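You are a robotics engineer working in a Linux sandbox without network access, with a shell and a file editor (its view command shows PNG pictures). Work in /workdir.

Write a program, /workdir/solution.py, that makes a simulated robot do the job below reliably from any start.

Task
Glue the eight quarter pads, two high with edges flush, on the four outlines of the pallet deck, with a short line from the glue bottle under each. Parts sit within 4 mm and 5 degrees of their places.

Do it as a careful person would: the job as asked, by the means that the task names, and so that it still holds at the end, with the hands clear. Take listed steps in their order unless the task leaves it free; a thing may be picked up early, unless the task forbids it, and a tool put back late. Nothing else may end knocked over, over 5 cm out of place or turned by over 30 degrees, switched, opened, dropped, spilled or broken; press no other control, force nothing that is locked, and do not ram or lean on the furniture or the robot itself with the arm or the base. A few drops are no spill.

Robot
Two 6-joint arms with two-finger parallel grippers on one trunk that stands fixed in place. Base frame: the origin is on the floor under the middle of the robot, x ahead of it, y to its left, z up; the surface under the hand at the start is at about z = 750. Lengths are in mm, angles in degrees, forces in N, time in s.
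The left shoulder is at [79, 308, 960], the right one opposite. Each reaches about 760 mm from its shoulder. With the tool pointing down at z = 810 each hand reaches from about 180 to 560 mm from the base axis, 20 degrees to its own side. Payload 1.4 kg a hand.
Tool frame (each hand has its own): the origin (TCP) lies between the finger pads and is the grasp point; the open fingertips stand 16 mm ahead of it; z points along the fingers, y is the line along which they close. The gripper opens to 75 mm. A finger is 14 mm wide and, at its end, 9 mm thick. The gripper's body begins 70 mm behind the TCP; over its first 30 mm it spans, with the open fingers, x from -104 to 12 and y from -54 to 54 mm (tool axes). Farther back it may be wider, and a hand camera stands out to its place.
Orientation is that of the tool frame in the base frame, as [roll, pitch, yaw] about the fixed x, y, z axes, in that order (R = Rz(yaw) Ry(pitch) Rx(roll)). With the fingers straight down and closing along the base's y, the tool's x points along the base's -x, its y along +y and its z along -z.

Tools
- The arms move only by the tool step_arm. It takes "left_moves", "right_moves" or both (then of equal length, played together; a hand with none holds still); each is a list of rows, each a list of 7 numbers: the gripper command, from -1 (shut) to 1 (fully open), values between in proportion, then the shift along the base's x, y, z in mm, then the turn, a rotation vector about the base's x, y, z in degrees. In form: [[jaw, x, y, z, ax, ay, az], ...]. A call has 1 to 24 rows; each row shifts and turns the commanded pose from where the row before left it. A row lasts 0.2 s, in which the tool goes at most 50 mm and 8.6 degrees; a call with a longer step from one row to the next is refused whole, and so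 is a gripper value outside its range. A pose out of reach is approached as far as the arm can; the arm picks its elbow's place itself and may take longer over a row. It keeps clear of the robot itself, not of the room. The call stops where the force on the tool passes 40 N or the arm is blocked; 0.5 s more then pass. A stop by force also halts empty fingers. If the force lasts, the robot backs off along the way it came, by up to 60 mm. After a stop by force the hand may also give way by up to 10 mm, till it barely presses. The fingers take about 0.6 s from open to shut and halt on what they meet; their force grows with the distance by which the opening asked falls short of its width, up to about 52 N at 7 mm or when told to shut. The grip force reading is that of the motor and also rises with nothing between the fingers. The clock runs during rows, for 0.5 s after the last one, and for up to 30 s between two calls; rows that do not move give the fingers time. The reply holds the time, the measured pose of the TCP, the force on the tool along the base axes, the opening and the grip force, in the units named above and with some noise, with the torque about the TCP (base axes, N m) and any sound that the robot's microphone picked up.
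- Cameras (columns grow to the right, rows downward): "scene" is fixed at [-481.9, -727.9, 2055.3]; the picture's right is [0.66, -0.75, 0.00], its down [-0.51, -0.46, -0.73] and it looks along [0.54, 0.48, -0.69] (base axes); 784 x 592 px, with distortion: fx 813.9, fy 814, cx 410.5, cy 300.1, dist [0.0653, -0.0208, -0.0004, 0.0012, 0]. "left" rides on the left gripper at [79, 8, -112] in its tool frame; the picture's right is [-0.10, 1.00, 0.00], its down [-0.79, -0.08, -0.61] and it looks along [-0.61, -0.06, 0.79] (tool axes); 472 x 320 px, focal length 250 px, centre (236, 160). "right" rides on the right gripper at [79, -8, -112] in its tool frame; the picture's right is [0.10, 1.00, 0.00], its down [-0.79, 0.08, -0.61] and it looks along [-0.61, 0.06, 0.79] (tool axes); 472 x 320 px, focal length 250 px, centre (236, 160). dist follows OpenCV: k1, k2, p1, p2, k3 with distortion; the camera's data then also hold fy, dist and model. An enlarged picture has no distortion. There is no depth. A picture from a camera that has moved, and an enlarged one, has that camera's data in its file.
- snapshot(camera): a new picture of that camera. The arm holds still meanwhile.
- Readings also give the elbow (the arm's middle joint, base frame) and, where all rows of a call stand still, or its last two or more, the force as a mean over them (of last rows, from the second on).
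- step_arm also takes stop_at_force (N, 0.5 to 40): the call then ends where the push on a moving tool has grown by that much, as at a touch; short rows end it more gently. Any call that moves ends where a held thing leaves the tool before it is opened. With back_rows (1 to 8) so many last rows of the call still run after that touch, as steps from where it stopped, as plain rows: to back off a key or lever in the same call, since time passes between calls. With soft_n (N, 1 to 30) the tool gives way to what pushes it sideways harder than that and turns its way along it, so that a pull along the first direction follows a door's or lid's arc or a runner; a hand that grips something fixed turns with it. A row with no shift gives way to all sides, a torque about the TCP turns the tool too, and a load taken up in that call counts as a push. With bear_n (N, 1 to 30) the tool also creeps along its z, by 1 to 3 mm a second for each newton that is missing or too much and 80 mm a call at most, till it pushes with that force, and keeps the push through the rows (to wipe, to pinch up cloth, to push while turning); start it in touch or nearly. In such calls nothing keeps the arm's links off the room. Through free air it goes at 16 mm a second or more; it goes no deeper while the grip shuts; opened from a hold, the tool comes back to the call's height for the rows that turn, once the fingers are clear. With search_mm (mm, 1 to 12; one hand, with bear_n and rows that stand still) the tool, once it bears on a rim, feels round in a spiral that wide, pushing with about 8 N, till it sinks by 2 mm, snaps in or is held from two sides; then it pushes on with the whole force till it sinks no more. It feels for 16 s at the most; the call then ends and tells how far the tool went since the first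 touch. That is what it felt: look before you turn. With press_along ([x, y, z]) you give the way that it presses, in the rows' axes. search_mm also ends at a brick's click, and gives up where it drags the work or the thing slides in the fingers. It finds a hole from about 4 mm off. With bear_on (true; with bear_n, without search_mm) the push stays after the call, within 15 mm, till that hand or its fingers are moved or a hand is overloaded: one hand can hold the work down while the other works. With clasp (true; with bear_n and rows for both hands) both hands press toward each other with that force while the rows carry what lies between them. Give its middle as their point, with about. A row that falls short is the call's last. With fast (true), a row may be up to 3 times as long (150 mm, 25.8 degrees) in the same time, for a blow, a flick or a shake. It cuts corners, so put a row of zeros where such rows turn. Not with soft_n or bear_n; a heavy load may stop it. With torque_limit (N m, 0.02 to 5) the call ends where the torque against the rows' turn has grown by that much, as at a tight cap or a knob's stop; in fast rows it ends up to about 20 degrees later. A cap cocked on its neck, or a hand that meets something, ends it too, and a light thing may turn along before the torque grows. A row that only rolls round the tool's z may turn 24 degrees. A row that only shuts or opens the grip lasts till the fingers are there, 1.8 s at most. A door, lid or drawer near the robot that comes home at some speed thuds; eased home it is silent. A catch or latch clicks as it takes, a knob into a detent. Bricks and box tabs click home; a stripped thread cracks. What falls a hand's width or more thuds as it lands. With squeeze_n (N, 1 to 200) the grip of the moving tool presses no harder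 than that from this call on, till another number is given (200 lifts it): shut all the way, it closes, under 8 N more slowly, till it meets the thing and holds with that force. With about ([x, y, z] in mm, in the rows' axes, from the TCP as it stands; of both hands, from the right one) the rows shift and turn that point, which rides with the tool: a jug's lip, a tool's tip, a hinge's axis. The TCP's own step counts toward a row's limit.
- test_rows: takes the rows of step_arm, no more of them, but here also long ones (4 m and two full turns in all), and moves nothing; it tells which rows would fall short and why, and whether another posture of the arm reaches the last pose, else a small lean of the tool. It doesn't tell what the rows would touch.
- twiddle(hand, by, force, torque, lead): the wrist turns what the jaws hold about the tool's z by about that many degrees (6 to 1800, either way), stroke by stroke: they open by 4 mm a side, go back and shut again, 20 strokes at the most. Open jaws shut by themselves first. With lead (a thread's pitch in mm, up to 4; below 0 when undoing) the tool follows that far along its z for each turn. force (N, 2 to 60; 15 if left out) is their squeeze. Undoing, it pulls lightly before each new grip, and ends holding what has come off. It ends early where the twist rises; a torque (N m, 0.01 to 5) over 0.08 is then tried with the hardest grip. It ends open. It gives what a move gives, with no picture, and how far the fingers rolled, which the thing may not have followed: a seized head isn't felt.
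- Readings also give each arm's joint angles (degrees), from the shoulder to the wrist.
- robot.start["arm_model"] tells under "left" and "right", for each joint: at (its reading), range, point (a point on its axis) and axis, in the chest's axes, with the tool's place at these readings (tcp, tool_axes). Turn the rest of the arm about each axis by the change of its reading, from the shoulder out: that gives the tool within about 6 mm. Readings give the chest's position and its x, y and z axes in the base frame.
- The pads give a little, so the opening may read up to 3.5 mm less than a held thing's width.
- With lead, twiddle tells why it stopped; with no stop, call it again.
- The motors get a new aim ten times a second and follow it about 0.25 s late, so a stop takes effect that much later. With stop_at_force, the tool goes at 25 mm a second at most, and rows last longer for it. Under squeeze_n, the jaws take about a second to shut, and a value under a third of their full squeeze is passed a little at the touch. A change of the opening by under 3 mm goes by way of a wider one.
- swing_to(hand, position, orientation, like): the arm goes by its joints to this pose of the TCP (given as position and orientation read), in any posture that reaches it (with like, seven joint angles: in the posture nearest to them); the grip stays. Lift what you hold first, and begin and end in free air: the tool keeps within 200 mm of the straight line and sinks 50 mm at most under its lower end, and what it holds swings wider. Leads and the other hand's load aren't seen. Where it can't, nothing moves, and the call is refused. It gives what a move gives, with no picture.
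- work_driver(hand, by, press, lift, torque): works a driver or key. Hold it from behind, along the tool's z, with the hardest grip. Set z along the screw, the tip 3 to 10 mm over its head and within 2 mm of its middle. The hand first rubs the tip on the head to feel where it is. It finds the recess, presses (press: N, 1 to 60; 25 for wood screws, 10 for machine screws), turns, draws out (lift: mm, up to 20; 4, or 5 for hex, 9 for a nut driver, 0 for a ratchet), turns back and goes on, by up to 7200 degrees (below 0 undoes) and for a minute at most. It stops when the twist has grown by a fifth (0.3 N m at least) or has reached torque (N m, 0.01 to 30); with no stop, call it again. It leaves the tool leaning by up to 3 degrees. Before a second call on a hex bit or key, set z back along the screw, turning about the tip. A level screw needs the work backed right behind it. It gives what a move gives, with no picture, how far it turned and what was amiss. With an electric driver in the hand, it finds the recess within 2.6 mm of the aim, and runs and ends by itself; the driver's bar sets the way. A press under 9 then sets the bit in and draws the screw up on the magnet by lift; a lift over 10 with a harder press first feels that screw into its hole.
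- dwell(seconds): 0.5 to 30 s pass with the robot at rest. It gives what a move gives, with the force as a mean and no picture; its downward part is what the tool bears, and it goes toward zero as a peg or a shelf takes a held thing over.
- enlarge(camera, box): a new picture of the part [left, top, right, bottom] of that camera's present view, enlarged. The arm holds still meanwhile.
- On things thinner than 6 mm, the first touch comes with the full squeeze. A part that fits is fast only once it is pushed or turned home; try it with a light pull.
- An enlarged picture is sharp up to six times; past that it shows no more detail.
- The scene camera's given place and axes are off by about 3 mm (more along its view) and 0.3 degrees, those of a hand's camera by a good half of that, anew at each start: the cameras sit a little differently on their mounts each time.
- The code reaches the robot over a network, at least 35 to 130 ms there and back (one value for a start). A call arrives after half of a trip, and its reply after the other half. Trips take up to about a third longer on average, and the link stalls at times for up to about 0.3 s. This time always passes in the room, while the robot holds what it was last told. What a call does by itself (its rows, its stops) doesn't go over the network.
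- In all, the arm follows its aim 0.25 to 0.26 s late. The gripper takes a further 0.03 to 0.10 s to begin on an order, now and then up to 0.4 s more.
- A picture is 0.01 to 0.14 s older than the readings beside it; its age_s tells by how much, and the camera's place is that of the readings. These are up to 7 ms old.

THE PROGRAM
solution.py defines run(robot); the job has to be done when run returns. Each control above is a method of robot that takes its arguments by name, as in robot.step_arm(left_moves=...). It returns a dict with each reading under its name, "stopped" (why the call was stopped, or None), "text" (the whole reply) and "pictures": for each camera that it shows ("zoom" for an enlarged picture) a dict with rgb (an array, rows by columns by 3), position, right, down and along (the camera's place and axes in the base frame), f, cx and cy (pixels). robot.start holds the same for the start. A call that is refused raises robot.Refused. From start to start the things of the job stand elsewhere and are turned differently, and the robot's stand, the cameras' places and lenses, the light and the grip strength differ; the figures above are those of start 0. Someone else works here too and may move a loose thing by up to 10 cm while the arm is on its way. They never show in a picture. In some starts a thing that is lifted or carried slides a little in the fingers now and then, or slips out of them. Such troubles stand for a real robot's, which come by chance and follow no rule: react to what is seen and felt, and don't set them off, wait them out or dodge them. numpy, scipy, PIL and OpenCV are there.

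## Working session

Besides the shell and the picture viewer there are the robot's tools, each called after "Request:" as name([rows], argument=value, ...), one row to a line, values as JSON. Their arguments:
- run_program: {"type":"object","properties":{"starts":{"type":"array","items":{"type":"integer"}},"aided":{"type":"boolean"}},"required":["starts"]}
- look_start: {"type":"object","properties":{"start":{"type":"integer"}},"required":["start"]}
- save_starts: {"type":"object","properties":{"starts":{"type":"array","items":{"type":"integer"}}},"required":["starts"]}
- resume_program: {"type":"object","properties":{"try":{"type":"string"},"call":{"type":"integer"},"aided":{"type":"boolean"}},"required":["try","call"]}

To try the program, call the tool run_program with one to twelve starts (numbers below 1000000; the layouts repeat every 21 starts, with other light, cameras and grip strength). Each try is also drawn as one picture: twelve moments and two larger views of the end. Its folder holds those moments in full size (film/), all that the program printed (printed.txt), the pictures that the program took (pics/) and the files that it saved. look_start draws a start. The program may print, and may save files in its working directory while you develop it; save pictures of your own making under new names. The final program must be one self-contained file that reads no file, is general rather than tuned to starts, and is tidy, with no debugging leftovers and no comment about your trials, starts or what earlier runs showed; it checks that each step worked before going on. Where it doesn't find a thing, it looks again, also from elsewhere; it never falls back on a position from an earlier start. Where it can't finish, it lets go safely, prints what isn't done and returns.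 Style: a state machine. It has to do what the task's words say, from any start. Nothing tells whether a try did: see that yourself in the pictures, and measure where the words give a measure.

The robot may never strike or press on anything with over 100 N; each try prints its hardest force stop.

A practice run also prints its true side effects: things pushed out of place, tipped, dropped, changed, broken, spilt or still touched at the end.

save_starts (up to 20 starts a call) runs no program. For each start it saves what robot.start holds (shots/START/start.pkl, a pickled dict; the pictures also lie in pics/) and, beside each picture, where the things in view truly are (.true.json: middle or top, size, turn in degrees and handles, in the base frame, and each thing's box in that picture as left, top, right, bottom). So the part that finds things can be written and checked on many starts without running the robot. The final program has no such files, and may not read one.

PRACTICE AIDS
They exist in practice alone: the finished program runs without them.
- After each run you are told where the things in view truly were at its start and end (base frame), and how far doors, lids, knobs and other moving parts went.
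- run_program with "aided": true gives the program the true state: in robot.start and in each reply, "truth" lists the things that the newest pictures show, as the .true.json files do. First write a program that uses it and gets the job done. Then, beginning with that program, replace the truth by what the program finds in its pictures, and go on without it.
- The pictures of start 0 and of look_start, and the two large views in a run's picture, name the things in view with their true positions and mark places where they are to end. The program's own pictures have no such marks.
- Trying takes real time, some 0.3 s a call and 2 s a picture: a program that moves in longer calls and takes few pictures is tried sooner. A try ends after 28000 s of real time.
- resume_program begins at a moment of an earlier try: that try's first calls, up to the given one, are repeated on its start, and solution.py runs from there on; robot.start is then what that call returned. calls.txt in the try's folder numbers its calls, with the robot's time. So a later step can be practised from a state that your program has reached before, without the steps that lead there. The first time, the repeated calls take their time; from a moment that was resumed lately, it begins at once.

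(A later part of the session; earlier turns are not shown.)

```bash
cd /workdir; cat src/40_plan*
```

```text
# ------------------------------------------------------------------------------- the bench, plans

PICK_HOVER, LAY_HOVER, BOTTLE_HOVER, GLUE_HOVER = 55.0, 45.0, 75.0, 22.0
BOTTLE_STANDOFF = 60.0
CAREFUL = 24.0           # a cost up to which a pick is a sure thing
BOTTLE_GRIP = 100.0      # the height of the grip above the bottle's tip
LINE = 60.0              # the length of a line of glue
HOOK_DEPTH = 14.0        # how far below its top a fingertip hooks a pad
LONGEST_HAUL = 58.0      # how far one end of the deck may be drawn out; its middle goes less than 5 cm
NEAR_EDGE = shift(0.0, -DECK[Y], -2 * DECK[Z])     # in the deck's frame
DRAG = 0.5               # the share of a pressing fingertip's way that a pad follows
ENDS = turn(Z, np.array([0.0, 180.0]))     # a pad can be taken from either end

# Doubts about the deck's pose: from anywhere, from over a spot, and from near where it was last seen.
LOST = (6.0, 6.0, 3.0, 1.0, 1.0, 2.0)
ROUGH = (2.0, 2.0, 1.2, 0.25, 0.25, 0.4)
LEVEL = (1.5, 1.5, 0.3, 0.08, 0.08, 0.2)
KNOWN = (0.5, 0.8, 0.12, 0.04, 0.04, 0.12)

# Ways to hold a pad: the tool's poses in the pad's frame, a cost for each, and the opening to use.
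Grips = namedtuple("Grips", "poses costs opening")


def laying_grips():
    """Square grips near the pad's middle, with which it can be laid exactly."""
    tilt, back = combinations((0, -10, -20, 10, 20, 28, 35), (0, -20, 12, 24))
    costs = 0.3 * np.abs(tilt) + 0.012 * tilt ** 2 + 0.015 * back ** 2 + 20 * (back < 0)
    return Grips(shift(-back, 0.0, 6.0) @ pointing(tilt), costs, 68.0)


def fetching_grips():
    """Grips that only bring a pad nearer. For more reach they may be slanted, askew or at its very end."""
    tilt, back, roll, yaw = combinations((-20, 0, 15, 28, 36, 42, 47, 51), (-20, 0, 12, 24, 34, 42), (0, -9, 9, -15, 15), (0, -16, 16))
    poses = turn(Z, yaw) @ turn(X, roll) @ pointing(tilt)
    lowest = apply(poses, np.vstack([finger(sign, 70.0)[:4] for sign in (-1, 1)]))[..., Z].min(1)
    z = 5 - PAD[Z] - lowest - np.abs(roll) / 4 + 0.8 * np.maximum(tilt - 42, 0) * (roll == 0)
    y = (8 * poses[:, X, Z] * poses[:, X, Y] + (2.5 - z) * poses[:, Z, Y]) / poses[:, Y, Y]
    poses = shift(-back, y, z) @ poses
    bite = PAD[X] - np.abs(apply(poses, [(0, -28, 9), (0, 28, 9)])[..., X]).max(1)
    costs = 0.1 * np.abs(tilt) + 0.02 * np.maximum(tilt - 35, 0) ** 2 + 0.6 * np.abs(roll) + np.abs(yaw)
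    keep = (bite > 10) & (roll * yaw >= 0) & ((yaw == 0) | (tilt > 20))
    return Grips(poses[keep], (costs + 40 * np.exp(-bite / 10))[keep], OPEN)


LAYING, FETCHING = laying_grips(), fetching_grips()


@dataclass(eq=False)
class Loose:
    """A pad on the bench."""
    pose: np.ndarray
    seen_from: float     # the distance at which its pose was measured
    hits: int = 1
    tried: tuple = ()    # the tool's poses in the attempts on it that failed

    def reluctance(self, tools):
        """A cost for doing again what has failed."""
        return 10.0 * len(self.tried) + 25 * likeness(tools, self.tried)


@dataclass(eq=False)
class Spot:
    """An outline and what stands on it; poses are in the deck's frame."""
    place: np.ndarray
    pads: list
    glued_at: float = -np.inf
    drawn_at: float = None
    strokes: int = 0
    white: float = 0.0   # the area of glue seen on it

    def add(self, pad):
        self.pads.append(pad)
        self.glued_at, self.strokes, self.white = -np.inf, 0, 0

    def surface(self, layer=None):
        return raised(self.place, 2 * PAD[Z] * (len(self.pads) if layer is None else layer))


# A pad's move: `grip` is the tool in the pad's frame; it goes to `spot`, or else to `goal` on the bench.
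Move = namedtuple("Move", "cost arm pad start grip goal spot")
Pull = namedtuple("Pull", "cost arm pad start end force way length")
Gluing = namedtuple("Gluing", "cost arm grip take strokes")      # strokes: spot, start, end
Haul = namedtuple("Haul", "cost arm spot grip goal")             # grip: the tool in the deck's frame


def overlap(pad, other):
    return distance(apply(pad, [(-24, 0, 0), (0, 0, 0), (24, 0, 0)]), [Solid(other, PAD)]).min() < 12


def nearer_end(pad, like):
    """A pad's pose, taken from the end that makes it most like another."""
    return pad @ ENDS[int(pad[:3, X] @ like[:3, X] < 0)]


def shelf_gap(deck, spot):
    """The room between the robot's shelf and the stack that is to stand on a spot."""
    return distance(apply(deck @ spot.surface(2), rim(PAD, 1.0)[0]), [SHELF]).min(-1)


def propped(deck, slope, rise=0.0):
    """The deck sloping up from its near edge, which is on the jig's floor or so far above it."""
    return levelled(deck @ NEAR_EDGE, DECK_TOP - 2 * DECK[Z] + rise) @ turn(X, slope) @ inv(NEAR_EDGE)


def ground(top):
    return block(np.eye(4), (-1000, 1500), (-1500, 1500), (0, top))


def grip_efforts(arm, pads, grips, hover, solids):
    """The effort for each pad pose, end and grip, at the pad and above it."""
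    tools = pads[..., None, None, :, :] @ ENDS[:, None] @ grips.poses
    cost = arm.effort(tools, grips.opening, solids)
    fine = np.isfinite(cost)
    cost[fine] = np.maximum(cost[fine], arm.effort(raised(tools[fine], hover), grips.opening, solids))
    return cost


def some(grips, which):
    return Grips(grips.poses[which], grips.costs[which], grips.opening)


def fingertip_strokes(pad, way, arm):
    """Tool poses from which the shut fingers can draw a pad along `way`, hooked behind one of its
    sides or else pressing on its top; for each, how far it can take the pad and how askew it acts."""
    lean, tilt, spin = combinations((0, -12, 12, -26, 26), (0, 20, 33, 42, 49, 55, 60, 65), (0, -70, 70, -88, 88, -105, 105))
    turned = turn(Z, heading(pad[:3, 3] - arm.chain.stand[:3, 3]) + lean) @ pointing(tilt) @ turn(Z, spin)
    sections = np.vstack([finger(sign, 0.0).reshape(5, 4, 3)[:3] for sign in (-1, 1)]).reshape(2, 3, 4, 3)
    points = apply(turned, np.linspace(sections[:, :-1], sections[:, 1:], 9).reshape(-1, 3))
    lowest, every = points[np.arange(len(points)), points[..., Z].argmin(1)], np.arange(len(points))
    local = way @ pad[:3, :3]
    sides = [*[(x, y * PAD[Y], 0, y) for x in (-38, -18, 0, 18, 38) for y in (-1, 1)], (-PAD[X], 0, -1, 0), (PAD[X], 0, 1, 0)]
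    for x, y, *normal in [*sides, *product((-34, -12, 12, 34), (-15, 0, 15), [0], [0])]:
        contact, outward = apply(pad, [(x, y, PAD[Z])])[0], pad[:3, :2] @ normal
        if outward @ way < -0.6:
            below = points[..., Z] < lowest[:, None, Z] + HOOK_DEPTH + 2
            places = contact + 5 * outward - points[every, np.where(below, points @ outward, np.inf).argmin(1)]
            places[:, Z] = contact[Z] - HOOK_DEPTH - lowest[:, Z]
            askew = 0.15 * abs(x * local[Y] - y * local[X]) + 25 * (1 + outward @ way)
            yield shift(*places.T) @ turned, np.inf, askew + 0.08 * tilt
        elif not outward.any():
            ahead = ((PAD[:2] - [x, y] * np.sign(local[:2])) / (np.abs(local[:2]) + 1e-6)).min()
            yield shift(*(contact - lowest).T) @ turned, (ahead - 20) / (1 / DRAG - 1), 12 + 0.08 * tilt


class Bench:
    """What is known of the things, and the plans that follow from it."""

    def __init__(self, deck, arms):
        self.deck, self.arms = deck, arms
        self.frame = levelled(deck, TABLE)
        self.spots = [Spot(shift(x, y), []) for x, y in OUTLINES]
        self.loose = []
        self.bottle = None
        self.card_end = 55.0
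        self.daring = CAREFUL     # the most that a pick may cost

    @property
    def bearer(self):
        """The arm that holds the bottle, if any."""
        return next((arm for arm in self.arms if arm.holding == "bottle"), None)

    # -- what stands in the way

    def surroundings(self):
        """The robot's shelf and what lines the work top: racks left, stock right, the card behind."""
        far = [x for x, y, _ in apply(inv(self.frame), [pad.pose[:3, 3] for pad in self.sure_pads()] or np.zeros((0, 3)))
               if x > -50 and y > 250]
        self.card_end = min([self.card_end, *[x - 90 for x in far]])
        return [SHELF,
                block(self.frame, (-1000, -435), (-130, 150), (0, 110)),
                block(self.frame, (-1000, -450), (105, 200), (0, 138)),
                block(self.frame, (485, 1200), (-60, 700), (0, 180)),
                block(self.frame @ shift(y=266.0) @ turn(X, -20.0), (-1000, self.card_end), (0, 200), (0, 290))]

    def jig(self):
        """The jig with the deck in it."""
        corners = np.vstack([apply(inv(self.frame) @ self.deck, rim(DECK, 300.0)[0]), (-160, -114, -3), (160, 114, 0)])
        return block(self.frame, *np.array([corners.min(0), corners.max(0)]).T - [[0], [0], [2]])

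    def stacks(self, layers=0, but=None):
        heights = [(spot, max(len(spot.pads), layers)) for spot in self.spots if spot is not but]
        return [Solid(self.deck @ raised(spot.place, n * PAD[Z]), PAD * [1, 1, n]) for spot, n in heights if n]

    def holder(self, with_bottle=True):
        if self.bottle is None:
            return []
        solids = [column(self.bottle, 30, TABLE, HOLDER_RIM), Solid(levelled(self.bottle, TABLE), np.array([0, 0, 8.0]), 46)]
        return solids + [column(self.bottle, BOTTLE_RADIUS, TABLE, HOLDER_FLOOR + BOTTLE_LENGTH)] * with_bottle

    def standing_bottle(self):
        return self.holder(not self.bearer)[2:]

    def solids(self, but=None, layers=0, with_bottle=True):
        return (self.surroundings() + self.holder(with_bottle) + self.stacks(layers, but)
                + [Solid(pad.pose, PAD) for pad in self.loose if pad is not but])

    def airways(self):
        """The solids for a journey, which keeps above the loose pads wherever they may lie."""
        top = HOLDER_FLOOR + BOTTLE_LENGTH if self.bottle is None else TABLE + 2 * PAD[Z] + 5
        return self.surroundings() + self.holder(not self.bearer) + self.stacks() + [ground(top)]

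    # -- where the pads are

    def note(self, view, hidden=()):
        """Bring the loose pads up to date with a picture."""
        hidden = [*hidden, *[shape_of(solid) for solid in self.stacks() + self.standing_bottle()]]
        fresh = [pose for pose in find_pads(view, self.frame, self.deck, hidden) if self.on_top(pose, 0.0)]
        mask, cardboard = view.without(hidden), view.cardboard()
        for pad in list(self.loose):
            span = norm(pad.pose[:3, 3] - view.eye) ** 2 / (view.eye[Z] - TABLE)
            match = [k for k, pose in enumerate(fresh) if overlap(pose, pad.pose)]
            top = apply(pad.pose, np.c_[combinations((-38, 0, 38), (-16, 16)).T, [PAD[Z]] * 6])
            if match:
                pose = fresh.pop(match[0])
                pad.hits += 1
                if span < pad.seen_from or span < 500:
                    pad.pose, pad.seen_from = pose, span
            elif span < 900 and view.shows(top, mask).all() and view.sample(cardboard, view.pixels(top)).mean() < 0:
                self.loose.remove(pad)
        self.loose += [Loose(pose, norm(pose[:3, 3] - view.eye) ** 2 / (view.eye[Z] - TABLE)) for pose in fresh]

    def sight(self, view, spot, deck, hidden=(), doubt=ROUGH):
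        """The deck near a guess, as a picture shows it round a spot; None if the picture is at odds with that."""
        fit = self.track_deck(view, spot.place, deck, hidden, doubt)
        return fit.pose if fit.found >= 0.45 * fit.shown - 5 else None

    def find_deck_again(self, view, guesses, doubt):
        """Take the deck to be where it fits a picture best; returns whether it does fit."""
        fits, before = [], self.deck
        for self.deck in guesses:
            fits.append(self.track_deck(view, np.eye(4), self.deck, (), doubt))
        fit = max(fits, key=lambda fit: fit.found)
        fits = fit.found >= max(60, 0.55 * fit.shown)
        self.deck = fit.pose if fits else before
        return fits

    def track_deck(self, view, place, deck, hidden, doubt):
        """Fit the deck by its edges, its outlines and the pads laid so far; `doubt` holds at a place on it."""
        def model(frame):
            groups = by_contrast(view, frame, flat_edges(view, frame, apply(local, points), normals, None, masks[0]))
            for other in self.spots:
                if other.pads:
                    edges = top_edges(view, frame, local @ other.pads[-1], masks[len(other.pads)])
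                    groups += [by_contrast(view, frame, edges)[0], foot_edges(view, frame, local @ other.place, beside)]
                else:
                    groups.append(outline_edges(view, frame, local @ other.place, masks[0]))
            return groups

        local, (points, normals) = inv(place), rim(DECK, 5.0, 5.0)
        masks = [self.clear_above(view, layer, hidden) for layer in range(3)]
        laid = [shape_of(Solid(self.deck @ pad, PAD - 0.7)) for other in self.spots for pad in other.pads]
        beside = view.without(laid, masks[2], margin=0)
        fit = track(view, deck @ place, model, doubt, (8, 5, 3, 2, 2))
        return fit._replace(pose=fit.pose @ local)

    def clear_above(self, view, layer, hidden=()):
        """The part of a picture in which nothing stands before so many layers of pads."""
        taller = [Solid(self.deck @ pad, PAD + 0.5) for spot in self.spots for pad in spot.pads[layer:]]
        return view.without([*hidden, *map(shape_of, taller + self.standing_bottle())])

    def on_top(self, poses, margin):
        local = (inv(self.frame) @ poses)[..., :2, 3]
        low, high = np.array(BENCH).T
        return ((local > low + margin) & (local < high - margin)).all(-1)

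    def sure_pads(self):
        return [pad for pad in self.loose if pad.hits > 1 or pad.seen_from < 350]

    def openings(self):
        """The places still to be filled, as spot and layer, the lower layer first."""
        return [(spot, layer) for layer in (0, 1) for spot in self.spots if len(spot.pads) <= layer]

    # -- plans for the pads

    def lay_costs(self, spot, layer):
        """For each arm, end and laying grip."""
        pad = self.deck @ raised(spot.surface(layer), PAD[Z])
        solids = self.solids(but=spot, layers=layer + 1)
        costs = np.array([grip_efforts(arm, pad, LAYING, LAY_HOVER, solids) for arm in self.arms]) + LAYING.costs
        return costs + (np.inf if shelf_gap(self.deck, spot) < 0 else 0)

    def pick_efforts(self, poses, but, layers, grips, bearer=None):
        """For each arm, pose of the pad, end and grip, while `bearer` holds the bottle out of the way."""
        solids = self.solids(but, layers, with_bottle=not bearer) + [self.jig()]
        busy = np.full(poses.shape[:-2] + (len(ENDS), len(grips.poses)), np.inf)
        return np.array([busy if arm is bearer else grip_efforts(arm, poses, grips, PICK_HOVER, solids) for arm in self.arms])

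    def pick_costs(self, pad, layers, grips, extra=0.0, bearer=None):
        """For each arm, end and grip; inf where that is more than is dared."""
        costs = self.pick_efforts(pad.pose, pad, layers, grips, bearer) + extra
        costs += 25 * likeness(pad.pose @ ENDS[:, None] @ grips.poses, pad.tried)
        return np.where(costs < self.daring, costs + 10 * len(pad.tried), np.inf)

    def fetch_costs(self, pad, bearer=None):
        return self.pick_costs(pad, 0, FETCHING, FETCHING.costs, bearer)

    def matches(self):
        """The best moves that take pads straight to the places still to be filled: one list entry
        for each opening, None where no pad is handy."""
        openings, pads = self.openings(), self.sure_pads()
        picks = {layer: [self.pick_costs(pad, layer + 1, LAYING) for pad in pads] for layer in {layer for _, layer in openings}}
        table = []
        for spot, layer in openings:
            lay = self.lay_costs(spot, layer)
            table.append([])
            for pad, pick in zip(pads, picks[layer]):
                total = pick.min(1) + lay.min(1)
                a, g = np.unravel_index(total.argmin(), total.shape)
                goal = raised(spot.surface(layer), PAD[Z]) @ ENDS[lay[a, :, g].argmin()]
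                start = pad.pose @ ENDS[pick[a, :, g].argmin()]
                table[-1].append(Move(total[a, g], self.arms[a], pad, start, LAYING.poses[g], goal, spot))
        costs = [[min(move.cost, 2e4 / (1 + layer)) for move in row] for row, (_, layer) in zip(table, openings)]
        moves = [None] * len(openings)
        for row, col in zip(*linear_sum_assignment(np.reshape(costs, (len(openings), len(pads))))):
            if np.isfinite(table[row][col].cost):
                moves[row] = table[row][col]
        return moves

    def free_places(self, but=None):
        """Poses on the bench with room for a pad and for the fingers round it."""
        x, y, yaw = combinations(*[np.arange(low + 25, high, 25.0) for low, high in BENCH], (0, 45, 90, 135))
        places = self.frame @ flat(x, y, PAD[Z], yaw)
        edge = apply(places, rim(PAD, 25.0)[0] - [0, 0, 10])
        free = distance(edge, self.solids(but=but) + [self.jig()]).min(1) > 24
        return places[free & (apply(inv(self.frame), edge)[..., Y].min(1) > BENCH[Y][0])]

    def prospects(self, places, pad, spot, layer):
        """For each place on the bench, the cost of getting a pad from there to the spot: straight
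        or, if no arm that can lay it there can get at it now, by one more fetch."""
        lays = self.lay_costs(spot, layer).min(1)
        best = np.unique(np.argsort(lays)[:, :3 if self.daring == CAREFUL else 8])
        picks = self.pick_efforts(places, pad, layer + 1, some(LAYING, best)).min(2)
        costs = np.where(picks < 0.6 * self.daring, picks + lays[:, None, best], np.inf).min((0, 2))
        able = np.isfinite(lays.min(1))
        if self.daring > CAREFUL and self.fetch_costs(pad)[able].min() > 2 * CAREFUL:
            plain = some(FETCHING, FETCHING.costs < 12)
            picks = (self.pick_efforts(places, pad, 0, plain) + plain.costs)[able].min((0, 2, 3))
            costs = np.minimum(costs, np.where(picks < 1.5 * CAREFUL, picks + 70, np.inf))
        return costs

    def fetch(self, pad, spot, bearer):
        """The best move of a pad to a place on the bench from which it can go on to the spot."""
        picks = self.fetch_costs(pad, bearer)
        if not np.isfinite(picks.min()):
            return None
        places = self.free_places(pad)
        onward = self.prospects(places, pad, spot, len(spot.pads))
        places, onward = places[np.isfinite(onward)], onward[np.isfinite(onward)]
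        moves, solids = [], self.solids(but=pad) + [self.jig()]
        for arm, pick in zip(self.arms, picks):
            for g in np.argsort(pick.min(0))[:8]:
                if np.isfinite(pick[:, g].min()) and len(places):
                    total = grip_efforts(arm, places, some(FETCHING, [g]), PICK_HOVER, solids)[..., 0]
                    total += (3 * pick[:, g].min() + onward + 0.02 * apart(places, pad.pose))[:, None]
                    k, end = np.unravel_index(total.argmin(), total.shape)
                    start = pad.pose @ ENDS[pick[:, g].argmin()]
                    moves.append(Move(total[k, end], arm, pad, start, FETCHING.poses[g], places[k] @ ENDS[end], None))
        return cheapest(moves)

    def awkwardness(self, poses, pad, bearer):
        """How hard a pad would be to fetch in each of these poses."""
        costs = self.pick_efforts(poses, pad, 0, FETCHING, bearer) + FETCHING.costs
        return np.minimum(costs.min((0, 2, 3)), 100.0)

    def pull(self, pad, bearer):
        """The best stroke that draws a pad along, on a straight way to where it is easier to fetch."""
        solids = self.solids(but=pad, with_bottle=not bearer) + [self.jig()]
        arms = [arm for arm in self.arms if arm is not bearer]
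        ways, lengths = turn(Z, np.arange(0, 360, 20.0))[:, :3, X], np.array([0, 15, 30, 50, 70, 95, 125, 160.0])
        poses = shift(*np.moveaxis(lengths[:, None, None] * ways, -1, 0)) @ pad.pose
        gaps = distance(apply(poses, rim(PAD, 15.0)[0] - [0, 0, 10]), solids).min(-1)
        free = np.logical_and.accumulate((gaps >= np.minimum(12, gaps[0] - 1)) & self.on_top(poses, 25.0))
        free &= np.any([apart(poses, arm.chain.stand) < apart(pad.pose, arm.chain.stand) - 1 for arm in arms], 0)
        gains = np.zeros(free.shape)
        gains[free] = self.awkwardness(pad.pose[None], pad, bearer) - self.awkwardness(poses[free], pad, bearer)
        gains += 10 * len(pad.tried) * free - 0.1 * lengths[:, None]
        pulls = []
        for n in np.argsort(-gains.max(0)):
            if gains[:, n].max() > 5 and len({tuple(pull.way) for pull in pulls}) < 3:
                pulls += self.strokes(arms, pad, ways[n], lengths[gains[:, n].argmax()], gains[:, n].max(), solids)
        return cheapest(pulls)

    @staticmethod
    def strokes(arms, pad, way, length, gain, solids):
        """The strokes that take a pad so far along a way, or a part of it."""
        pulls, solids = [], solids + [ground(TABLE - 4)]
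        for arm in arms:
            for starts, most, askew in fingertip_strokes(pad.pose, way, arm):
                efforts = arm.effort(starts, 0.0, solids + [Solid(pad.pose, PAD - 9)])
                fine = np.flatnonzero(np.isfinite(efforts))
                starts, efforts, askew = starts[fine], efforts[fine], askew[fine]
                efforts = np.maximum(efforts, arm.effort(raised(starts, 30.0), 0.0, solids))
                for part in np.unique(np.minimum([18, 40, 65, 90], min(length, most))) if len(fine) and most > 8 else ():
                    ends = shift(*way * (part + 10 if np.isinf(most) else part / DRAG)) @ starts
                    efforts = np.maximum(efforts, arm.effort(ends, 0.0, solids))
                    cost = efforts + askew + pad.reluctance(starts) - gain - 15 * part / length
                    k = cost.argmin()
                    if np.isfinite(cost[k]):
                        pulls.append(Pull(cost[k], arm, pad, starts[k], ends[k], 2.0 * np.isfinite(most), way, part))
        return pulls

    def next_task(self, wet):
        """What to do next, given the spots with wet glue: a Move, a Pull, a Gluing, a Haul or nothing."""
        for self.daring, layers in ((CAREFUL, 1), (np.inf, 1), (CAREFUL, 2), (np.inf, 2)):
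            moves = dict(zip(self.openings(), self.matches()))
            next_up = {spot: move for (spot, layer), move in moves.items()
                       if layer == len(spot.pads) and (move or np.isfinite(self.lay_costs(spot, layer).min()))}
            ready = [next_up[spot] for spot in wet if next_up.get(spot)]
            due = {spot: move for spot, move in next_up.items() if len(spot.pads) < layers} or next_up
            lacking = [spot for spot in due if not due[spot]]
            promised = [move.pad for move in moves.values() if move]
            idle = [pad for pad in self.sure_pads() if pad not in promised and len(pad.tried) < 6]
            shielded = [pad for pad in idle if self.bottle is not None and apart(pad.pose, self.bottle) < 175]
            if self.bearer:
                task = self.preparation(lacking, shielded, self.bearer)
            elif ready:
                task = ready[0]
            else:
                task = self.preparation(lacking, idle)
                task = self.clearing(lacking, shielded, task) or task or self.gluing([spot for spot in due if due[spot]])
            if task:
                return task
        return None if self.bearer else self.haul()

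    def preparation(self, spots, pads, bearer=None):
        """A move or a pull that makes one of the pads handy for one of the spots."""
        for spot in spots:
            move = cheapest([self.fetch(pad, spot, bearer) for pad in pads])
            if move:
                return move
        return cheapest([self.pull(pad, bearer) for pad in pads if spots and np.isinf(self.fetch_costs(pad, bearer).min())])

    def clearing(self, spots, pads, otherwise):
        """A way to lift the bottle out, if that lets the other arm get at a pad which it could hardly move else."""
        if isinstance(otherwise, Move) or (otherwise and (otherwise.pad not in pads or otherwise.length > 25)):
            return None
        pads = [pad for pad in pads if self.fetch_costs(pad).min() > 50]
        tasks = [(self.preparation(spots, pads, arm), arm) for arm in self.arms]
        return cheapest(plan._replace(cost=plan.cost + 3 * task.cost * isinstance(task, Pull))
                        for task, arm in tasks if task for plan in self.bottle_plans([arm], []))

    def putting_aside(self, arm, grip):
        """The best place on the bench for the pad that an arm holds."""
        places = self.free_places()
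        cost = grip_efforts(arm, places, Grips(grip[None], None, OPEN), PICK_HOVER, self.solids() + [self.jig()])[..., 0]
        cost += 0.05 * apart(places, arm.pose)[:, None]
        k, end = np.unravel_index(cost.argmin(), cost.shape)
        return cheapest([Move(cost[k, end], arm, None, None, grip, places[k] @ ENDS[end], None)])

    # -- plans for the deck, where the robot's shelf hangs over an outline

    def deck_at(self, length, end):
        """The deck with one end (-1 or 1) drawn so far away from the robot, and the other half as far."""
        way = flat(0.0, 0.75 * length, 0.0, end * np.degrees(length / (4 * DECK[X])))
        return propped(self.frame @ NEAR_EDGE @ way @ inv(NEAR_EDGE), PROPPED)

    def haul(self):
        """The best way to draw the deck clear of the shelf, with one of its far stacks for a handle."""
        covered = min((spot for spot, _ in self.openings()), key=lambda spot: shelf_gap(self.deck, spot))
        if shelf_gap(self.deck, covered) > 2:
            return None
        goals = [self.deck_at(length, np.sign(covered.place[X, 3])) for length in np.linspace(20, LONGEST_HAUL, 9)]
        goal, hauls = next((goal for goal in goals if shelf_gap(goal, covered) > 18), goals[-1]), []
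        for arm, spot in product(self.arms, [spot for spot in self.spots if spot.pads and spot.place[Y, 3] > 0]):
            pads = np.array([self.deck, goal]) @ spot.pads[-1]
            grips = spot.pads[-1] @ ENDS[:, None] @ LAYING.poses
            cost = grip_efforts(arm, pads, LAYING, PICK_HOVER, self.solids(but=spot)).max(0)
            cost += LAYING.costs + 0.5 * np.abs(grips[..., X, 3])
            hauls.append(Haul(cost.min(), arm, spot, grips.reshape(-1, 4, 4)[cost.argmin()], goal))
        return cheapest(hauls)

    # -- plans for the glue

    def gluing(self, spots):
        """The best way to take the bottle and draw a line on as many of these spots as one grip allows."""
        if self.bottle is None:
            return None
        return cheapest(plan for plan in self.bottle_plans(self.arms, spots) if plan.strokes)

    def bottle_plans(self, arms, spots):
        headings = turn(Z, np.arange(0, 360, 10.0))
        solids = self.solids(with_bottle=False)
        for arm, tilt in product(arms, (30, 40, 50, 60)):
            grip = shift(z=BOTTLE_GRIP) @ pointing(tilt)

            def best_heading(tips, standoffs=0.0):
                tools = tips[:, None] @ headings @ grip @ shift(z=standoffs)
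                twisted = np.abs(arm.chain.inverse(tools[0])[:, 4:] - [90, 0]) @ [0.3, 0.1]
                cost = arm.effort(tools, OPEN, solids).max(0) + twisted
                return cost.min(), headings[cost.argmin()]

            tip = shift(*self.bottle[:3, 3])
            cost, facing = best_heading(raised(tip, np.array([0, BOTTLE_HOVER, 0])), [[0], [0], [-BOTTLE_STANDOFF]])
            strokes = []
            for spot in spots:
                lane = (0, 10, -10)[spot.strokes % 3]
                ends = self.deck @ spot.surface() @ shift(np.array([-LINE, LINE]) / 2, lane)
                ends = shift(*ends[np.argsort(-apart(ends, arm.chain.stand)), :3, 3].T)
                effort, way = best_heading(np.concatenate([ends, raised(ends, GLUE_HOVER)]))
                cost += min(effort, 1000)
                if np.isfinite(effort):
                    strokes.append((spot, *(ends @ way)))
            yield Gluing(cost + 0.5 * abs(tilt - 42), arm, grip, tip @ facing, strokes)

    # -- places to look from

    def viewpoints(self, arm, target, spans, tilts=(-15, 0, 15, 30)):
        """Tool poses that put a point in the free part of the picture, their joint angles and effort."""
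        bearing, tilt, span = combinations(np.arange(0, 360, 15), tilts, spans)
        poses = flat(*target[:3, 3], bearing) @ pointing(tilt) @ shift(0.42 * span - 79, 0.0, 112 - 0.91 * span)
        cost = arm.effort(raised(poses, -15.0), OPEN, self.airways()) + arm.effort(poses, OPEN, self.airways())
        sight = np.linspace(target[:3, 3] + [0, 0, 35], apply(poses, [(79, 0, -112)])[:, 0], 12)
        keep = (cost < 40) & (distance(sight, [SHELF] + self.standing_bottle()).min(0) > 10)
        return poses[keep], arm.chain.inverse(poses[keep]), (cost + 0.1 * span + 0.3 * np.abs(tilt))[keep]


def cheapest(plans):
    return min((plan for plan in plans if plan and np.isfinite(plan.cost)), key=lambda plan: plan.cost, default=None)
```

```bash
cd /workdir; cat src/50_job*
```

```text
# --------------------------------------------------------------------------------------- the job

WET = 210.0          # seconds for which a line of glue is trusted to be wet
GRABS = 4.0          # seconds on the glue after which a pad can't be lifted off again
SETTING = 6.0        # seconds for which a laid pad is held still
GLUE_PRESS, GLUE_SPEED = 6.0, 2.2
LOW_HOVER, LAST_HOVER = 9.0, 3.5
LOOKOUTS = ((-290, -30), (-290, 190), (-70, 210), (290, 200), (290, -30))    # in the deck's frame
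MOST_STEPS, MOST_TROUBLES, MOST_SURVEYS, MOST_TOUCHES, MOST_HAULS = 300, 25, 3, 6, 4
LEVEL_PART = np.array([1, 1, 0, 0, 0, 1])     # of a twist


@dataclass
class Landing:
    """A pad on its way down to its place."""
    goal: np.ndarray     # in the deck's frame
    deck: np.ndarray     # as last seen from over the place
    bias: np.ndarray     # what is added to the goal, for the way the pad drifts as it comes down
    error: np.ndarray = None
    touches: int = 0
    down: bool = False   # whether it may rest on the glue


class Job:
    """The state machine. Each state is a method that returns the next state, or None at the end."""

    def __init__(self, robot):
        self.arms = [Arm(robot, "left"), Arm(robot, "right")]
        self.arm = self.arms[0]      # the one at work
        self.bench = None
        self.calibrated = False
        self.sightings = []
        self.postures = {}           # while calibrating: the joint angles each arm has looked from
        self.task = None             # the Move, Pull or Gluing under way
        self.gluing = None           # the last Gluing
        self.landing = None
        self.lookouts_used = []
        self.surveys = self.hauls = 0
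        self.state = self.find_deck

    def run(self):
        troubles = 0
        for _ in range(MOST_STEPS):
            try:
                self.state = self.state()
            except Trouble as trouble:
                print(f"{self.state.__name__}: {trouble}")
                self.arm.mishaps.append(self.arm.pose)
                troubles += 1
                self.state = self.recover if troubles < MOST_TROUBLES else None
            if self.state is None:
                break
        self.withdraw()

    # -- helpers

    @property
    def now(self):
        return max(arm.reply["time_s"] for arm in self.arms)

    def park(self, arm):
        if norm(arm.pose[:3, 3] - arm.rest[:3, 3]) > 40:
            arm.travel(arm.rest, self.bench.airways())

    def use(self, arm):
        """Put an arm to work, with the other one out of its way."""
        for other in self.arms:
            if other is not arm:
                self.park(other)
        self.arm = arm
        return arm

    def look_at(self, target, arms=None, spans=(270, 330, 400, 480), afresh=False):
        """A picture of a place by the handiest arm; `afresh`, from where none was taken yet."""
        choices = []
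        for arm in arms or [arm for arm in self.bench.arms if not arm.holding]:
            poses, joints, cost = self.bench.viewpoints(arm, target, spans)
            cost = cost + 0.06 * norm(joints - arm.q, axis=1) + 8 * (arm is not self.arm)
            for used in self.lookouts_used if afresh else ():
                cost += 40 * np.exp(-norm(step_between(poses, used[None]) * [1, 1, 1, 2, 2, 2], axis=1) / 90)
            choices += [(c, arm, pose) for c, pose in zip(cost, poses)]
        if not choices:
            raise Trouble("no place to look from")
        _, arm, pose = min(choices, key=lambda choice: choice[0])
        self.lookouts_used.append(pose)
        self.use(arm).travel(pose, self.bench.airways())
        return arm.look()

    def add_sighting(self, view, guesses):
        """Calibrate with one more picture of the bare deck; returns whether the picture shows it."""
        for guess in guesses:
            fit = fit_deck(view, guess)
            if fit:
                deck = self.bench.deck if self.sightings else levelled(fit.pose, DECK_TOP)
                seen = inv(view.camera) @ fit.pose
                self.sightings.append(Sighting(self.arm, view.reading, self.arm.rising, seen, inv(fit.information)))
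                self.bench.deck = calibrate(self.arms, self.sightings, deck)
                return True
        return False

    def gauge_bottle(self):
        """Measure how the bottle sits in the fingers; returns whether that is still a good hold."""
        arm = self.arm
        view = arm.look_at_hold()
        fit = fit_held_bottle(view, view.tool @ arm.in_hand)
        if fit:
            arm.in_hand = inv(view.tool) @ fit.pose
        slid = step_between(self.gluing.grip, inv(arm.in_hand))
        return bool(fit) and norm(slid[:3]) < 14 and norm(slid[3:]) < 8

    def held_shape(self, view):
        return shape_of(Solid(view.tool @ self.arm.in_hand, PAD + 1))

    def aim(self):
        """The tool's pose that lays the held pad on its place."""
        return self.arm.tool_for(self.landing.deck @ self.landing.goal @ twist(self.landing.bias))

    def sight_landing(self, *doubts):
        """Measure how far the held pad is from its place; returns whether the deck could be made out."""
        arm, landing = self.arm, self.landing
        view = arm.look_at_hold()
        pad = follow_slide(view, view.tool @ arm.in_hand)
        arm.in_hand = inv(view.tool) @ pad
        sights = (self.bench.sight(view, self.task.spot, landing.deck, [self.held_shape(view)], doubt) for doubt in doubts)
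        deck = next((deck for deck in sights if deck is not None), None)
        if deck is not None:
            landing.deck = deck
        landing.error = untwist(inv(landing.deck @ landing.goal) @ pad)
        return deck is not None

    def is_wet(self, spot):
        return self.now - spot.glued_at < WET

    # -- states: getting to know the bench

    def find_deck(self):
        """Look round, and take a second look at whatever might be the deck."""
        self.sightings, self.postures = [], {}
        for bearing in (15.0, 50.0, -20.0, -55.0):
            guesses = [turn(Z, bearing) @ flat(440.0, 0.0, DECK_TOP, -90.0)]
            for _ in range(2):
                if guesses:
                    self.bench = Bench(guesses[0], self.arms)
                    view = self.look_at(guesses[0], spans=(360, 400, 450), afresh=True)
                    guesses = deck_candidates(view)
                    if self.add_sighting(view, guesses):
                        self.bench = Bench(self.bench.deck, [arm for arm in self.arms if apart(arm.motors.stand, self.bench.deck) < 670])
                        return self.calibrate
        print("The pallet deck is nowhere to be seen.")
        return None

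    def calibrate(self):
        bench = self.bench
        for arm in sorted(bench.arms, key=lambda arm: arm is not self.arm):
            poses, joints, _ = bench.viewpoints(arm, bench.deck, (310, 350, 400))
            tried = self.postures.setdefault(arm, [arm.q])
            while len(poses) and sum(s.arm is arm for s in self.sightings) < 7 and len(tried) < 12:
                best = np.min([norm((joints - q) * [1, 1, 1, 1, 1, 0.5], axis=1) for q in tried], 0).argmax()
                tried.append(joints[best])
                self.use(arm).travel(poses[best], self.bench.airways())
                view = arm.look()
                self.add_sighting(view, [bench.deck, *deck_candidates(view)[:1]])
        arms = [arm for arm in bench.arms if sum(s.arm is arm for s in self.sightings) >= 3]
        if not arms:
            self.sightings = []
            raise Trouble("the deck was seen too seldom")
        self.bench, self.calibrated = Bench(bench.deck, arms), True
        return self.survey

    def survey(self):
        bench = self.bench
        self.surveys += 1
        targets = [bench.frame @ shift(x, y, 2 * PAD[Z]) for x, y in LOOKOUTS]
        if bench.bottle is None:
            targets.insert(0, bench.frame @ shift(0.0, 130.0, 100.0))
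        while targets and not self.all_found():
            view = self.look_at(targets.pop(0), spans=(330, 400, 480), afresh=self.surveys > 1)
            if bench.bottle is None:
                fit = find_bottle(view, bench.frame)
                bench.bottle = fit and shift(*fit.pose[:2, 3], HOLDER_FLOOR)
            bench.note(view)
            targets.sort(key=lambda target: apart(target, self.arm.pose))
        for pad in [pad for pad in bench.loose if pad not in bench.sure_pads()]:
            bench.note(self.look_at(raised(pad.pose, PAD[Z]), afresh=True))
        bench.loose = bench.sure_pads()
        return self.plan

    def all_found(self):
        return self.bench.bottle is not None and len(self.bench.sure_pads()) >= len(self.bench.openings())

    # -- states: choosing what to do

    def plan(self):
        bench = self.bench
        wet = sorted(filter(self.is_wet, bench.spots), key=lambda spot: spot.glued_at)
        self.task = bench.next_task(wet) if bench.openings() else None
        if self.all_found():
            self.surveys = 0
        elif self.surveys < MOST_SURVEYS and not (isinstance(self.task, Move) and self.task.spot):
            return self.survey
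        if isinstance(self.task, Haul) and self.hauls == MOST_HAULS:
            return None
        if bench.bearer and not self.task:
            self.use(bench.bearer)
            return self.return_bottle
        return {Move: self.pick, Pull: self.pull, Gluing: self.take_bottle, Haul: self.haul_deck}.get(type(self.task))

    # -- states: the pads

    def pull(self):
        bench, pad = self.bench, self.task.pad
        planned = pad.pose
        bench.note(self.look_at(raised(pad.pose, PAD[Z]), [self.task.arm]))
        if pad not in bench.loose or apart(pad.pose, planned) > 12:
            return self.plan
        arm, before = self.use(self.task.arm), nearer_end(pad.pose, planned)
        start = before @ inv(planned) @ self.task.start
        pad.tried += (start,)
        arm.jaw = 0.0
        arm.travel(raised(start, 30.0), self.bench.airways())
        arm.settle(raised(start, 30.0), 2.0)
        fit = fit_pad(arm.look(), before, (8, 8, 4, 0.3, 0.3, 5), (20, 12, 8, 5, 3, 2.5), least=28)
        if fit and apart(fit.pose, before) < 20:
            start = shift(*(fit.pose @ inv(before) @ start - start)[:3, 3]) @ start
            arm.line(raised(start, 26.0), speed=8.0)
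            arm.settle(raised(start, 26.0), 2.0)
        end = self.task.end @ inv(self.task.start) @ start
        press = dict(push=(0, 0, -self.task.force), at=(0, 0, FINGERTIP))
        arm.line(start, speed=8.0, **press)
        arm.line(end, speed=6.0, **press)
        arm.line(raised(arm.pose, 40.0))
        arm.jaw = OPEN
        pad.pose, pad.seen_from = shift(*self.task.way * self.task.length) @ before, np.inf
        bench.note(self.look_at(raised(pad.pose, PAD[Z]), [arm]))
        if apart(pad.pose, before) > 4:
            pad.tried = ()
        return self.plan

    def pick(self):
        bench, move = self.bench, self.task
        arm, pad, start = self.use(move.arm), move.pad, move.start
        arm.jaw = (LAYING if move.spot else FETCHING).opening
        arm.travel(raised(start @ move.grip, PICK_HOVER), self.bench.airways())
        view = arm.look()
        fit = fit_pad(view, start, reaches=(20, 12, 8, 5, 3, 2.5))
        bench.note(view)
        if not fit:
            pad.hits, pad.seen_from, pad.tried = 0, np.inf, (*pad.tried, start @ move.grip)
            return self.plan
        if apart(fit.pose, start) > 15:
            return self.plan
        if pad not in bench.loose:
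            bench.loose.append(pad)
        pad.pose = start = levelled(fit.pose, fit.pose[Z, 3])
        goal = start @ move.grip
        pad.tried += (goal,)
        if not np.isfinite(arm.effort(goal[None], arm.jaw - 4, bench.solids(but=pad))[0]):
            return self.plan
        arm.line(raised(goal, 32.0))
        arm.settle(raised(goal, 32.0), 2.0)
        if pad_has_gone(arm.look(), start):
            arm.line(raised(goal, PICK_HOVER))
            return self.plan
        arm.line(goal, speed=10.0)
        if arm.pose[Z, 3] > goal[Z, 3] + 8:
            raise Trouble("the fingers don't get down beside the pad")
        arm.settle(goal, 3.0)
        arm.take_hold("pad", start, 2.5 if move.spot else 15.0)
        bench.loose.remove(pad)
        arm.line(raised(goal, PICK_HOVER))
        return self.gauge_pad if move.spot else self.set_down

    def gauge_pad(self):
        """Measure how the pad sits in the fingers; its edges show best over the bare bench."""
        arm = self.arm
        hover = raised(arm.taken_from @ self.task.grip, PICK_HOVER)
        if apart(arm.pose, hover) > 20:
            arm.travel(hover, self.bench.airways())
        view = arm.look_at_hold()
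        fit = fit_held_pad(view, view.tool @ arm.in_hand)
        if not fit:
            raise Trouble("can't make out the pad in the fingers")
        arm.in_hand = inv(view.tool) @ fit.pose
        return self.bring_pad

    def set_down(self):
        arm, bench, goal = self.arm, self.bench, self.task.goal
        arm.travel(raised(arm.tool_for(goal), PICK_HOVER), self.bench.airways())
        view = arm.look_at_hold()
        bench.note(view, [self.held_shape(view)])
        if distance(apply(goal, rim(PAD, 20.0)[0]), bench.solids()).min() < 6:
            raise Trouble("the place for the pad is taken")
        arm.line(raised(arm.tool_for(goal), LOW_HOVER))
        arm.line(raised(arm.tool_for(goal), -1.0), speed=5.0, push=(0, 0, -1))
        pad = Loose(levelled(arm.pose @ arm.in_hand, goal[Z, 3]), 400.0, 2)
        arm.let_go(OPEN)
        bench.loose.append(pad)
        arm.line(raised(arm.pose, PICK_HOVER))
        bench.note(arm.look())
        return self.plan

    def bring_pad(self):
        """Carry the pad to just above its place, which on another pad is halfway to that one's edges."""
        arm, spot, goal = self.arm, self.task.spot, self.task.goal
        if spot.pads:
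            goal = goal @ twist(0.5 * LEVEL_PART * untwist(inv(goal) @ nearer_end(spot.pads[-1], goal)))
        self.landing = Landing(goal, self.bench.deck, np.zeros(6))
        arm.travel(raised(self.aim(), LAY_HOVER), self.bench.airways())
        if not self.sight_landing(LEVEL, ROUGH):
            arm.line(raised(self.aim(), LAY_HOVER + 25))
            if not self.sight_landing(LEVEL, ROUGH):
                raise Trouble("the deck isn't where it was")
        arm.line(arm.above(self.aim(), LOW_HOVER), speed=12.0)
        self.sight_landing(KNOWN, LEVEL)
        arm.line_up(self.aim(), LOW_HOVER, 1.2)
        return self.lower_pad

    def lower_pad(self):
        """Touch the pad down; if it is off its place, lift it again before the glue grabs."""
        arm, landing, spot = self.arm, self.landing, self.task.spot
        arm.line_up(self.aim(), LAST_HOVER, 0.8)
        self.sight_landing(KNOWN, LEVEL)
        arm.line_up(self.aim(), LAST_HOVER, 0.5)
        began, landing.down = self.now, True
        arm.touch_down(self.aim())
        self.sight_landing(KNOWN, LEVEL)
        misfit = max(apart(landing.goal @ twist(landing.error), place) for place in [spot.place, *spot.pads])
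        good = misfit < 2.1 + 0.3 * landing.touches and abs(landing.error[5]) < 2.5
        landing.touches += 1
        if good or landing.touches == MOST_TOUCHES or self.now - began > GRABS:
            return self.fix_pad
        arm.lift_off(LAST_HOVER + 2)
        landing.down = False
        landing.bias -= 0.3 * landing.error * LEVEL_PART
        return self.lower_pad

    def fix_pad(self):
        arm, landing = self.arm, self.landing
        arm.wait(2.0)
        arm.press(2.0)
        arm.wait(SETTING)
        self.task.spot.add(landing.goal @ twist(landing.error * LEVEL_PART))
        self.landing = None
        arm.let_go(LAYING.opening)
        arm.line(raised(arm.pose, PICK_HOVER))
        return self.check_pad

    def check_pad(self):
        """See that the pad has stayed where it was laid."""
        bench, spot = self.bench, self.task.spot
        for attempt in range(3):
            view = self.look_at(bench.deck @ spot.surface(), afresh=True) if attempt else self.arm.look()
            deck = bench.sight(view, spot, bench.deck)
            if deck is not None and pad_lies_at(view, deck @ spot.pads[-1], bench.clear_above(view, len(spot.pads))):
                return self.plan
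        if (glue_on(view, bench.deck @ spot.surface(len(spot.pads) - 1)) > 1).sum() >= 30:
            spot.pads.pop()
        raise Trouble("the pad isn't to be seen where it was laid")

    # -- states: the deck

    def haul_deck(self):
        """Lift the deck's far edge over the jig's stops, and draw the deck out from under the shelf."""
        bench, haul = self.bench, self.task
        arm = self.use(haul.arm)
        self.hauls += 1
        arm.jaw = LAYING.opening
        arm.travel(raised(bench.deck @ haul.grip, PICK_HOVER), bench.airways())
        deck = bench.sight(arm.look(), haul.spot, bench.deck)
        if deck is None:
            return self.locate_deck
        arm.descend(deck @ haul.grip)
        arm.take_hold("deck", bench.deck)
        for pose in (bench.deck, haul.goal):
            arm.line(arm.tool_for(propped(pose, PROPPED + 3.0, 3.0)), speed=5.0)
            arm.settle(arm.tool_for(propped(pose, PROPPED + 3.0, 3.0)), 1.5)
        arm.line(arm.tool_for(haul.goal), speed=3.0, push=(0, 0, -LOADS["deck"].weight))
        return self.locate_deck

    def locate_deck(self):
        """Let go of the deck and see where it lies."""
        arm, bench = self.arm, self.bench
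        if arm.holding:
            bench.deck = arm.pose @ arm.in_hand
            arm.let_go(LAYING.opening)
            arm.line(raised(arm.pose, PICK_HOVER))
        seen, home = 0, levelled(bench.frame, DECK_TOP)
        on_the_way = home @ twist(np.linspace(0, 1, 6)[:, None] * untwist(inv(home) @ self.task.goal))
        for _ in range(5):
            view = self.look_at(bench.deck, afresh=True)
            seen += bench.find_deck_again(view, *(([bench.deck], ROUGH) if seen else ([bench.deck, *on_the_way], LOST)))
            if seen == 3:
                return self.plan
        raise Trouble("the deck can't be made out")

    # -- states: the glue

    def take_bottle(self):
        bench, plan = self.bench, self.task
        self.gluing = plan
        arm, standoff = self.use(plan.arm), plan.grip @ shift(z=-BOTTLE_STANDOFF)
        arm.jaw = OPEN
        arm.travel(plan.take @ standoff, self.bench.airways())
        fit = fit_bottle(arm.look(), plan.take, reaches=(20, 12, 8, 5, 3, 2.5), share=0.6)
        if not fit:
            bench.bottle = None
            raise Trouble("the bottle isn't where it was")
        take = flat(*fit.pose[:2, 3], HOLDER_FLOOR, heading(plan.take[:3, X]))
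        bench.bottle = take
        arm.line(take @ standoff, take @ plan.grip, speed=14.0)
        arm.settle(take @ plan.grip, 2.0)
        arm.take_hold("bottle", take)
        arm.line(raised(arm.pose, BOTTLE_HOVER), speed=10.0)
        if not self.gauge_bottle():
            raise Trouble("the bottle doesn't sit right in the fingers")
        return self.draw_lines if plan.strokes else self.plan

    def draw_lines(self):
        arm, plan = self.arm, self.task

        def tool(tip, height):
            pose = raised(tip, height) @ plan.grip
            return shift(*(raised(tip, height) - pose @ arm.in_hand)[:3, 3]) @ pose

        for spot, start, end in plan.strokes:
            arm.travel(tool(start, GLUE_HOVER), self.bench.airways())
            if not self.gauge_bottle():
                break
            arm.line(tool(start, 5.0), speed=10.0)
            arm.settle(tool(start, 5.0), 1.5)
            press = dict(push=(0, 0, -GLUE_PRESS - min(spot.strokes, 2)), at=arm.in_hand[:3, 3])
            spot.strokes += 1
            spot.drawn_at = self.now
            arm.line(tool(start, -2.0), tool(end, -2.0), speed=GLUE_SPEED, **press)
            arm.line(tool(end, GLUE_HOVER), speed=10.0)
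        return self.return_bottle

    def return_bottle(self):
        arm, home = self.arm, self.bench.bottle
        arm.travel(raised(arm.tool_for(home), BOTTLE_HOVER), self.bench.airways())
        self.gauge_bottle()
        arm.settle(raised(arm.tool_for(home), BOTTLE_HOVER), 2.5)
        for offset in ((0, 0), (0, 6), (0, -6), (6, 0), (-6, 0)):
            goal = shift(*offset) @ arm.tool_for(home)
            arm.line(raised(goal, 40.0), speed=10.0)
            arm.settle(raised(goal, 40.0), 2.0)
            arm.line(goal, speed=7.0, push=(0, 0, -1.5))
            self.gauge_bottle()
            if (arm.pose @ arm.in_hand)[Z, 3] < HOLDER_FLOOR + 7:
                break
        else:
            raise Trouble("the bottle doesn't go down into its holder")
        arm.let_go(OPEN)
        arm.line(arm.pose @ shift(z=-BOTTLE_STANDOFF), speed=14.0)
        if not fit_bottle(arm.look(), home, (6, 6, 3, 3, 3, 0), (12, 8, 5, 3, 2.5), 0.6):
            self.bench.bottle = None
            raise Trouble("the bottle doesn't stand in its holder")
        return self.inspect_glue

    def inspect_glue(self):
        bench = self.bench
        unchecked = [spot for spot in bench.spots if spot.drawn_at]
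        for attempt in range(7):
            if unchecked:
                unchecked.append(unchecked.pop(0))
                view = self.look_at(bench.deck @ unchecked[0].surface(), afresh=attempt > 3)
                deck = bench.sight(view, unchecked[0], bench.deck)
                for spot in list(unchecked) if deck is not None else ():
                    mask = bench.clear_above(view, len(spot.pads))
                    if view.shows(apply(deck @ spot.surface(), rim((38, 18), 8.0)[0]), mask).all():
                        white = glue_on(view, deck @ spot.surface())
                        if (white - spot.white * (spot.strokes <= 3) > 1).sum() >= 30:
                            spot.glued_at = spot.drawn_at
                        spot.white, spot.drawn_at = white, None
                        unchecked.remove(spot)
        return self.plan

    # -- states: after trouble, and at the end

    def recover(self):
        arm = self.arm
        arm.wait(0.5)
        if arm.holding and arm.opening < 35:
            arm.holding = arm.in_hand = None
        if arm.holding == "deck":
            return self.locate_deck
        landing, self.landing = self.landing, None
        if landing and landing.down and arm.holding:
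            self.landing = landing
            return self.fix_pad
        if not arm.holding:
            arm.grip(max(arm.jaw, LAYING.opening))
        if arm.pose[Z, 3] < 950:
            arm.line(raised(arm.pose, float(np.clip(900 - arm.pose[Z, 3], 10, 60))), speed=10.0)
        if not self.calibrated:
            return self.calibrate if self.sightings else self.find_deck
        if arm.holding == "bottle":
            return self.return_bottle
        if arm.holding == "pad":
            self.task = self.bench.putting_aside(arm, inv(arm.in_hand))
            return self.set_down if self.task else None
        return self.plan

    def withdraw(self):
        """Put back whatever is still held, and take the hands away."""
        for arm in sorted(self.arms, key=lambda arm: arm is not self.arm):
            try:
                if arm.holding:
                    goal = arm.tool_for(arm.taken_from)
                    self.use(arm).travel(raised(goal, BOTTLE_HOVER), self.bench.airways())
                    arm.line(goal, speed=7.0, push=(0, 0, -1))
                    arm.let_go(OPEN)
                    arm.line(arm.pose @ shift(z=-BOTTLE_STANDOFF), speed=14.0)
                self.park(arm)
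            except Trouble as trouble:
                print(f"withdraw: {trouble}")
        self.arm.wait(15)
        left = len(self.bench.openings())
        print(f"Not done: {left} of the eight pads aren't glued on." if left else "All eight pads are glued on.")


def run(robot):
    Job(robot).run()
```

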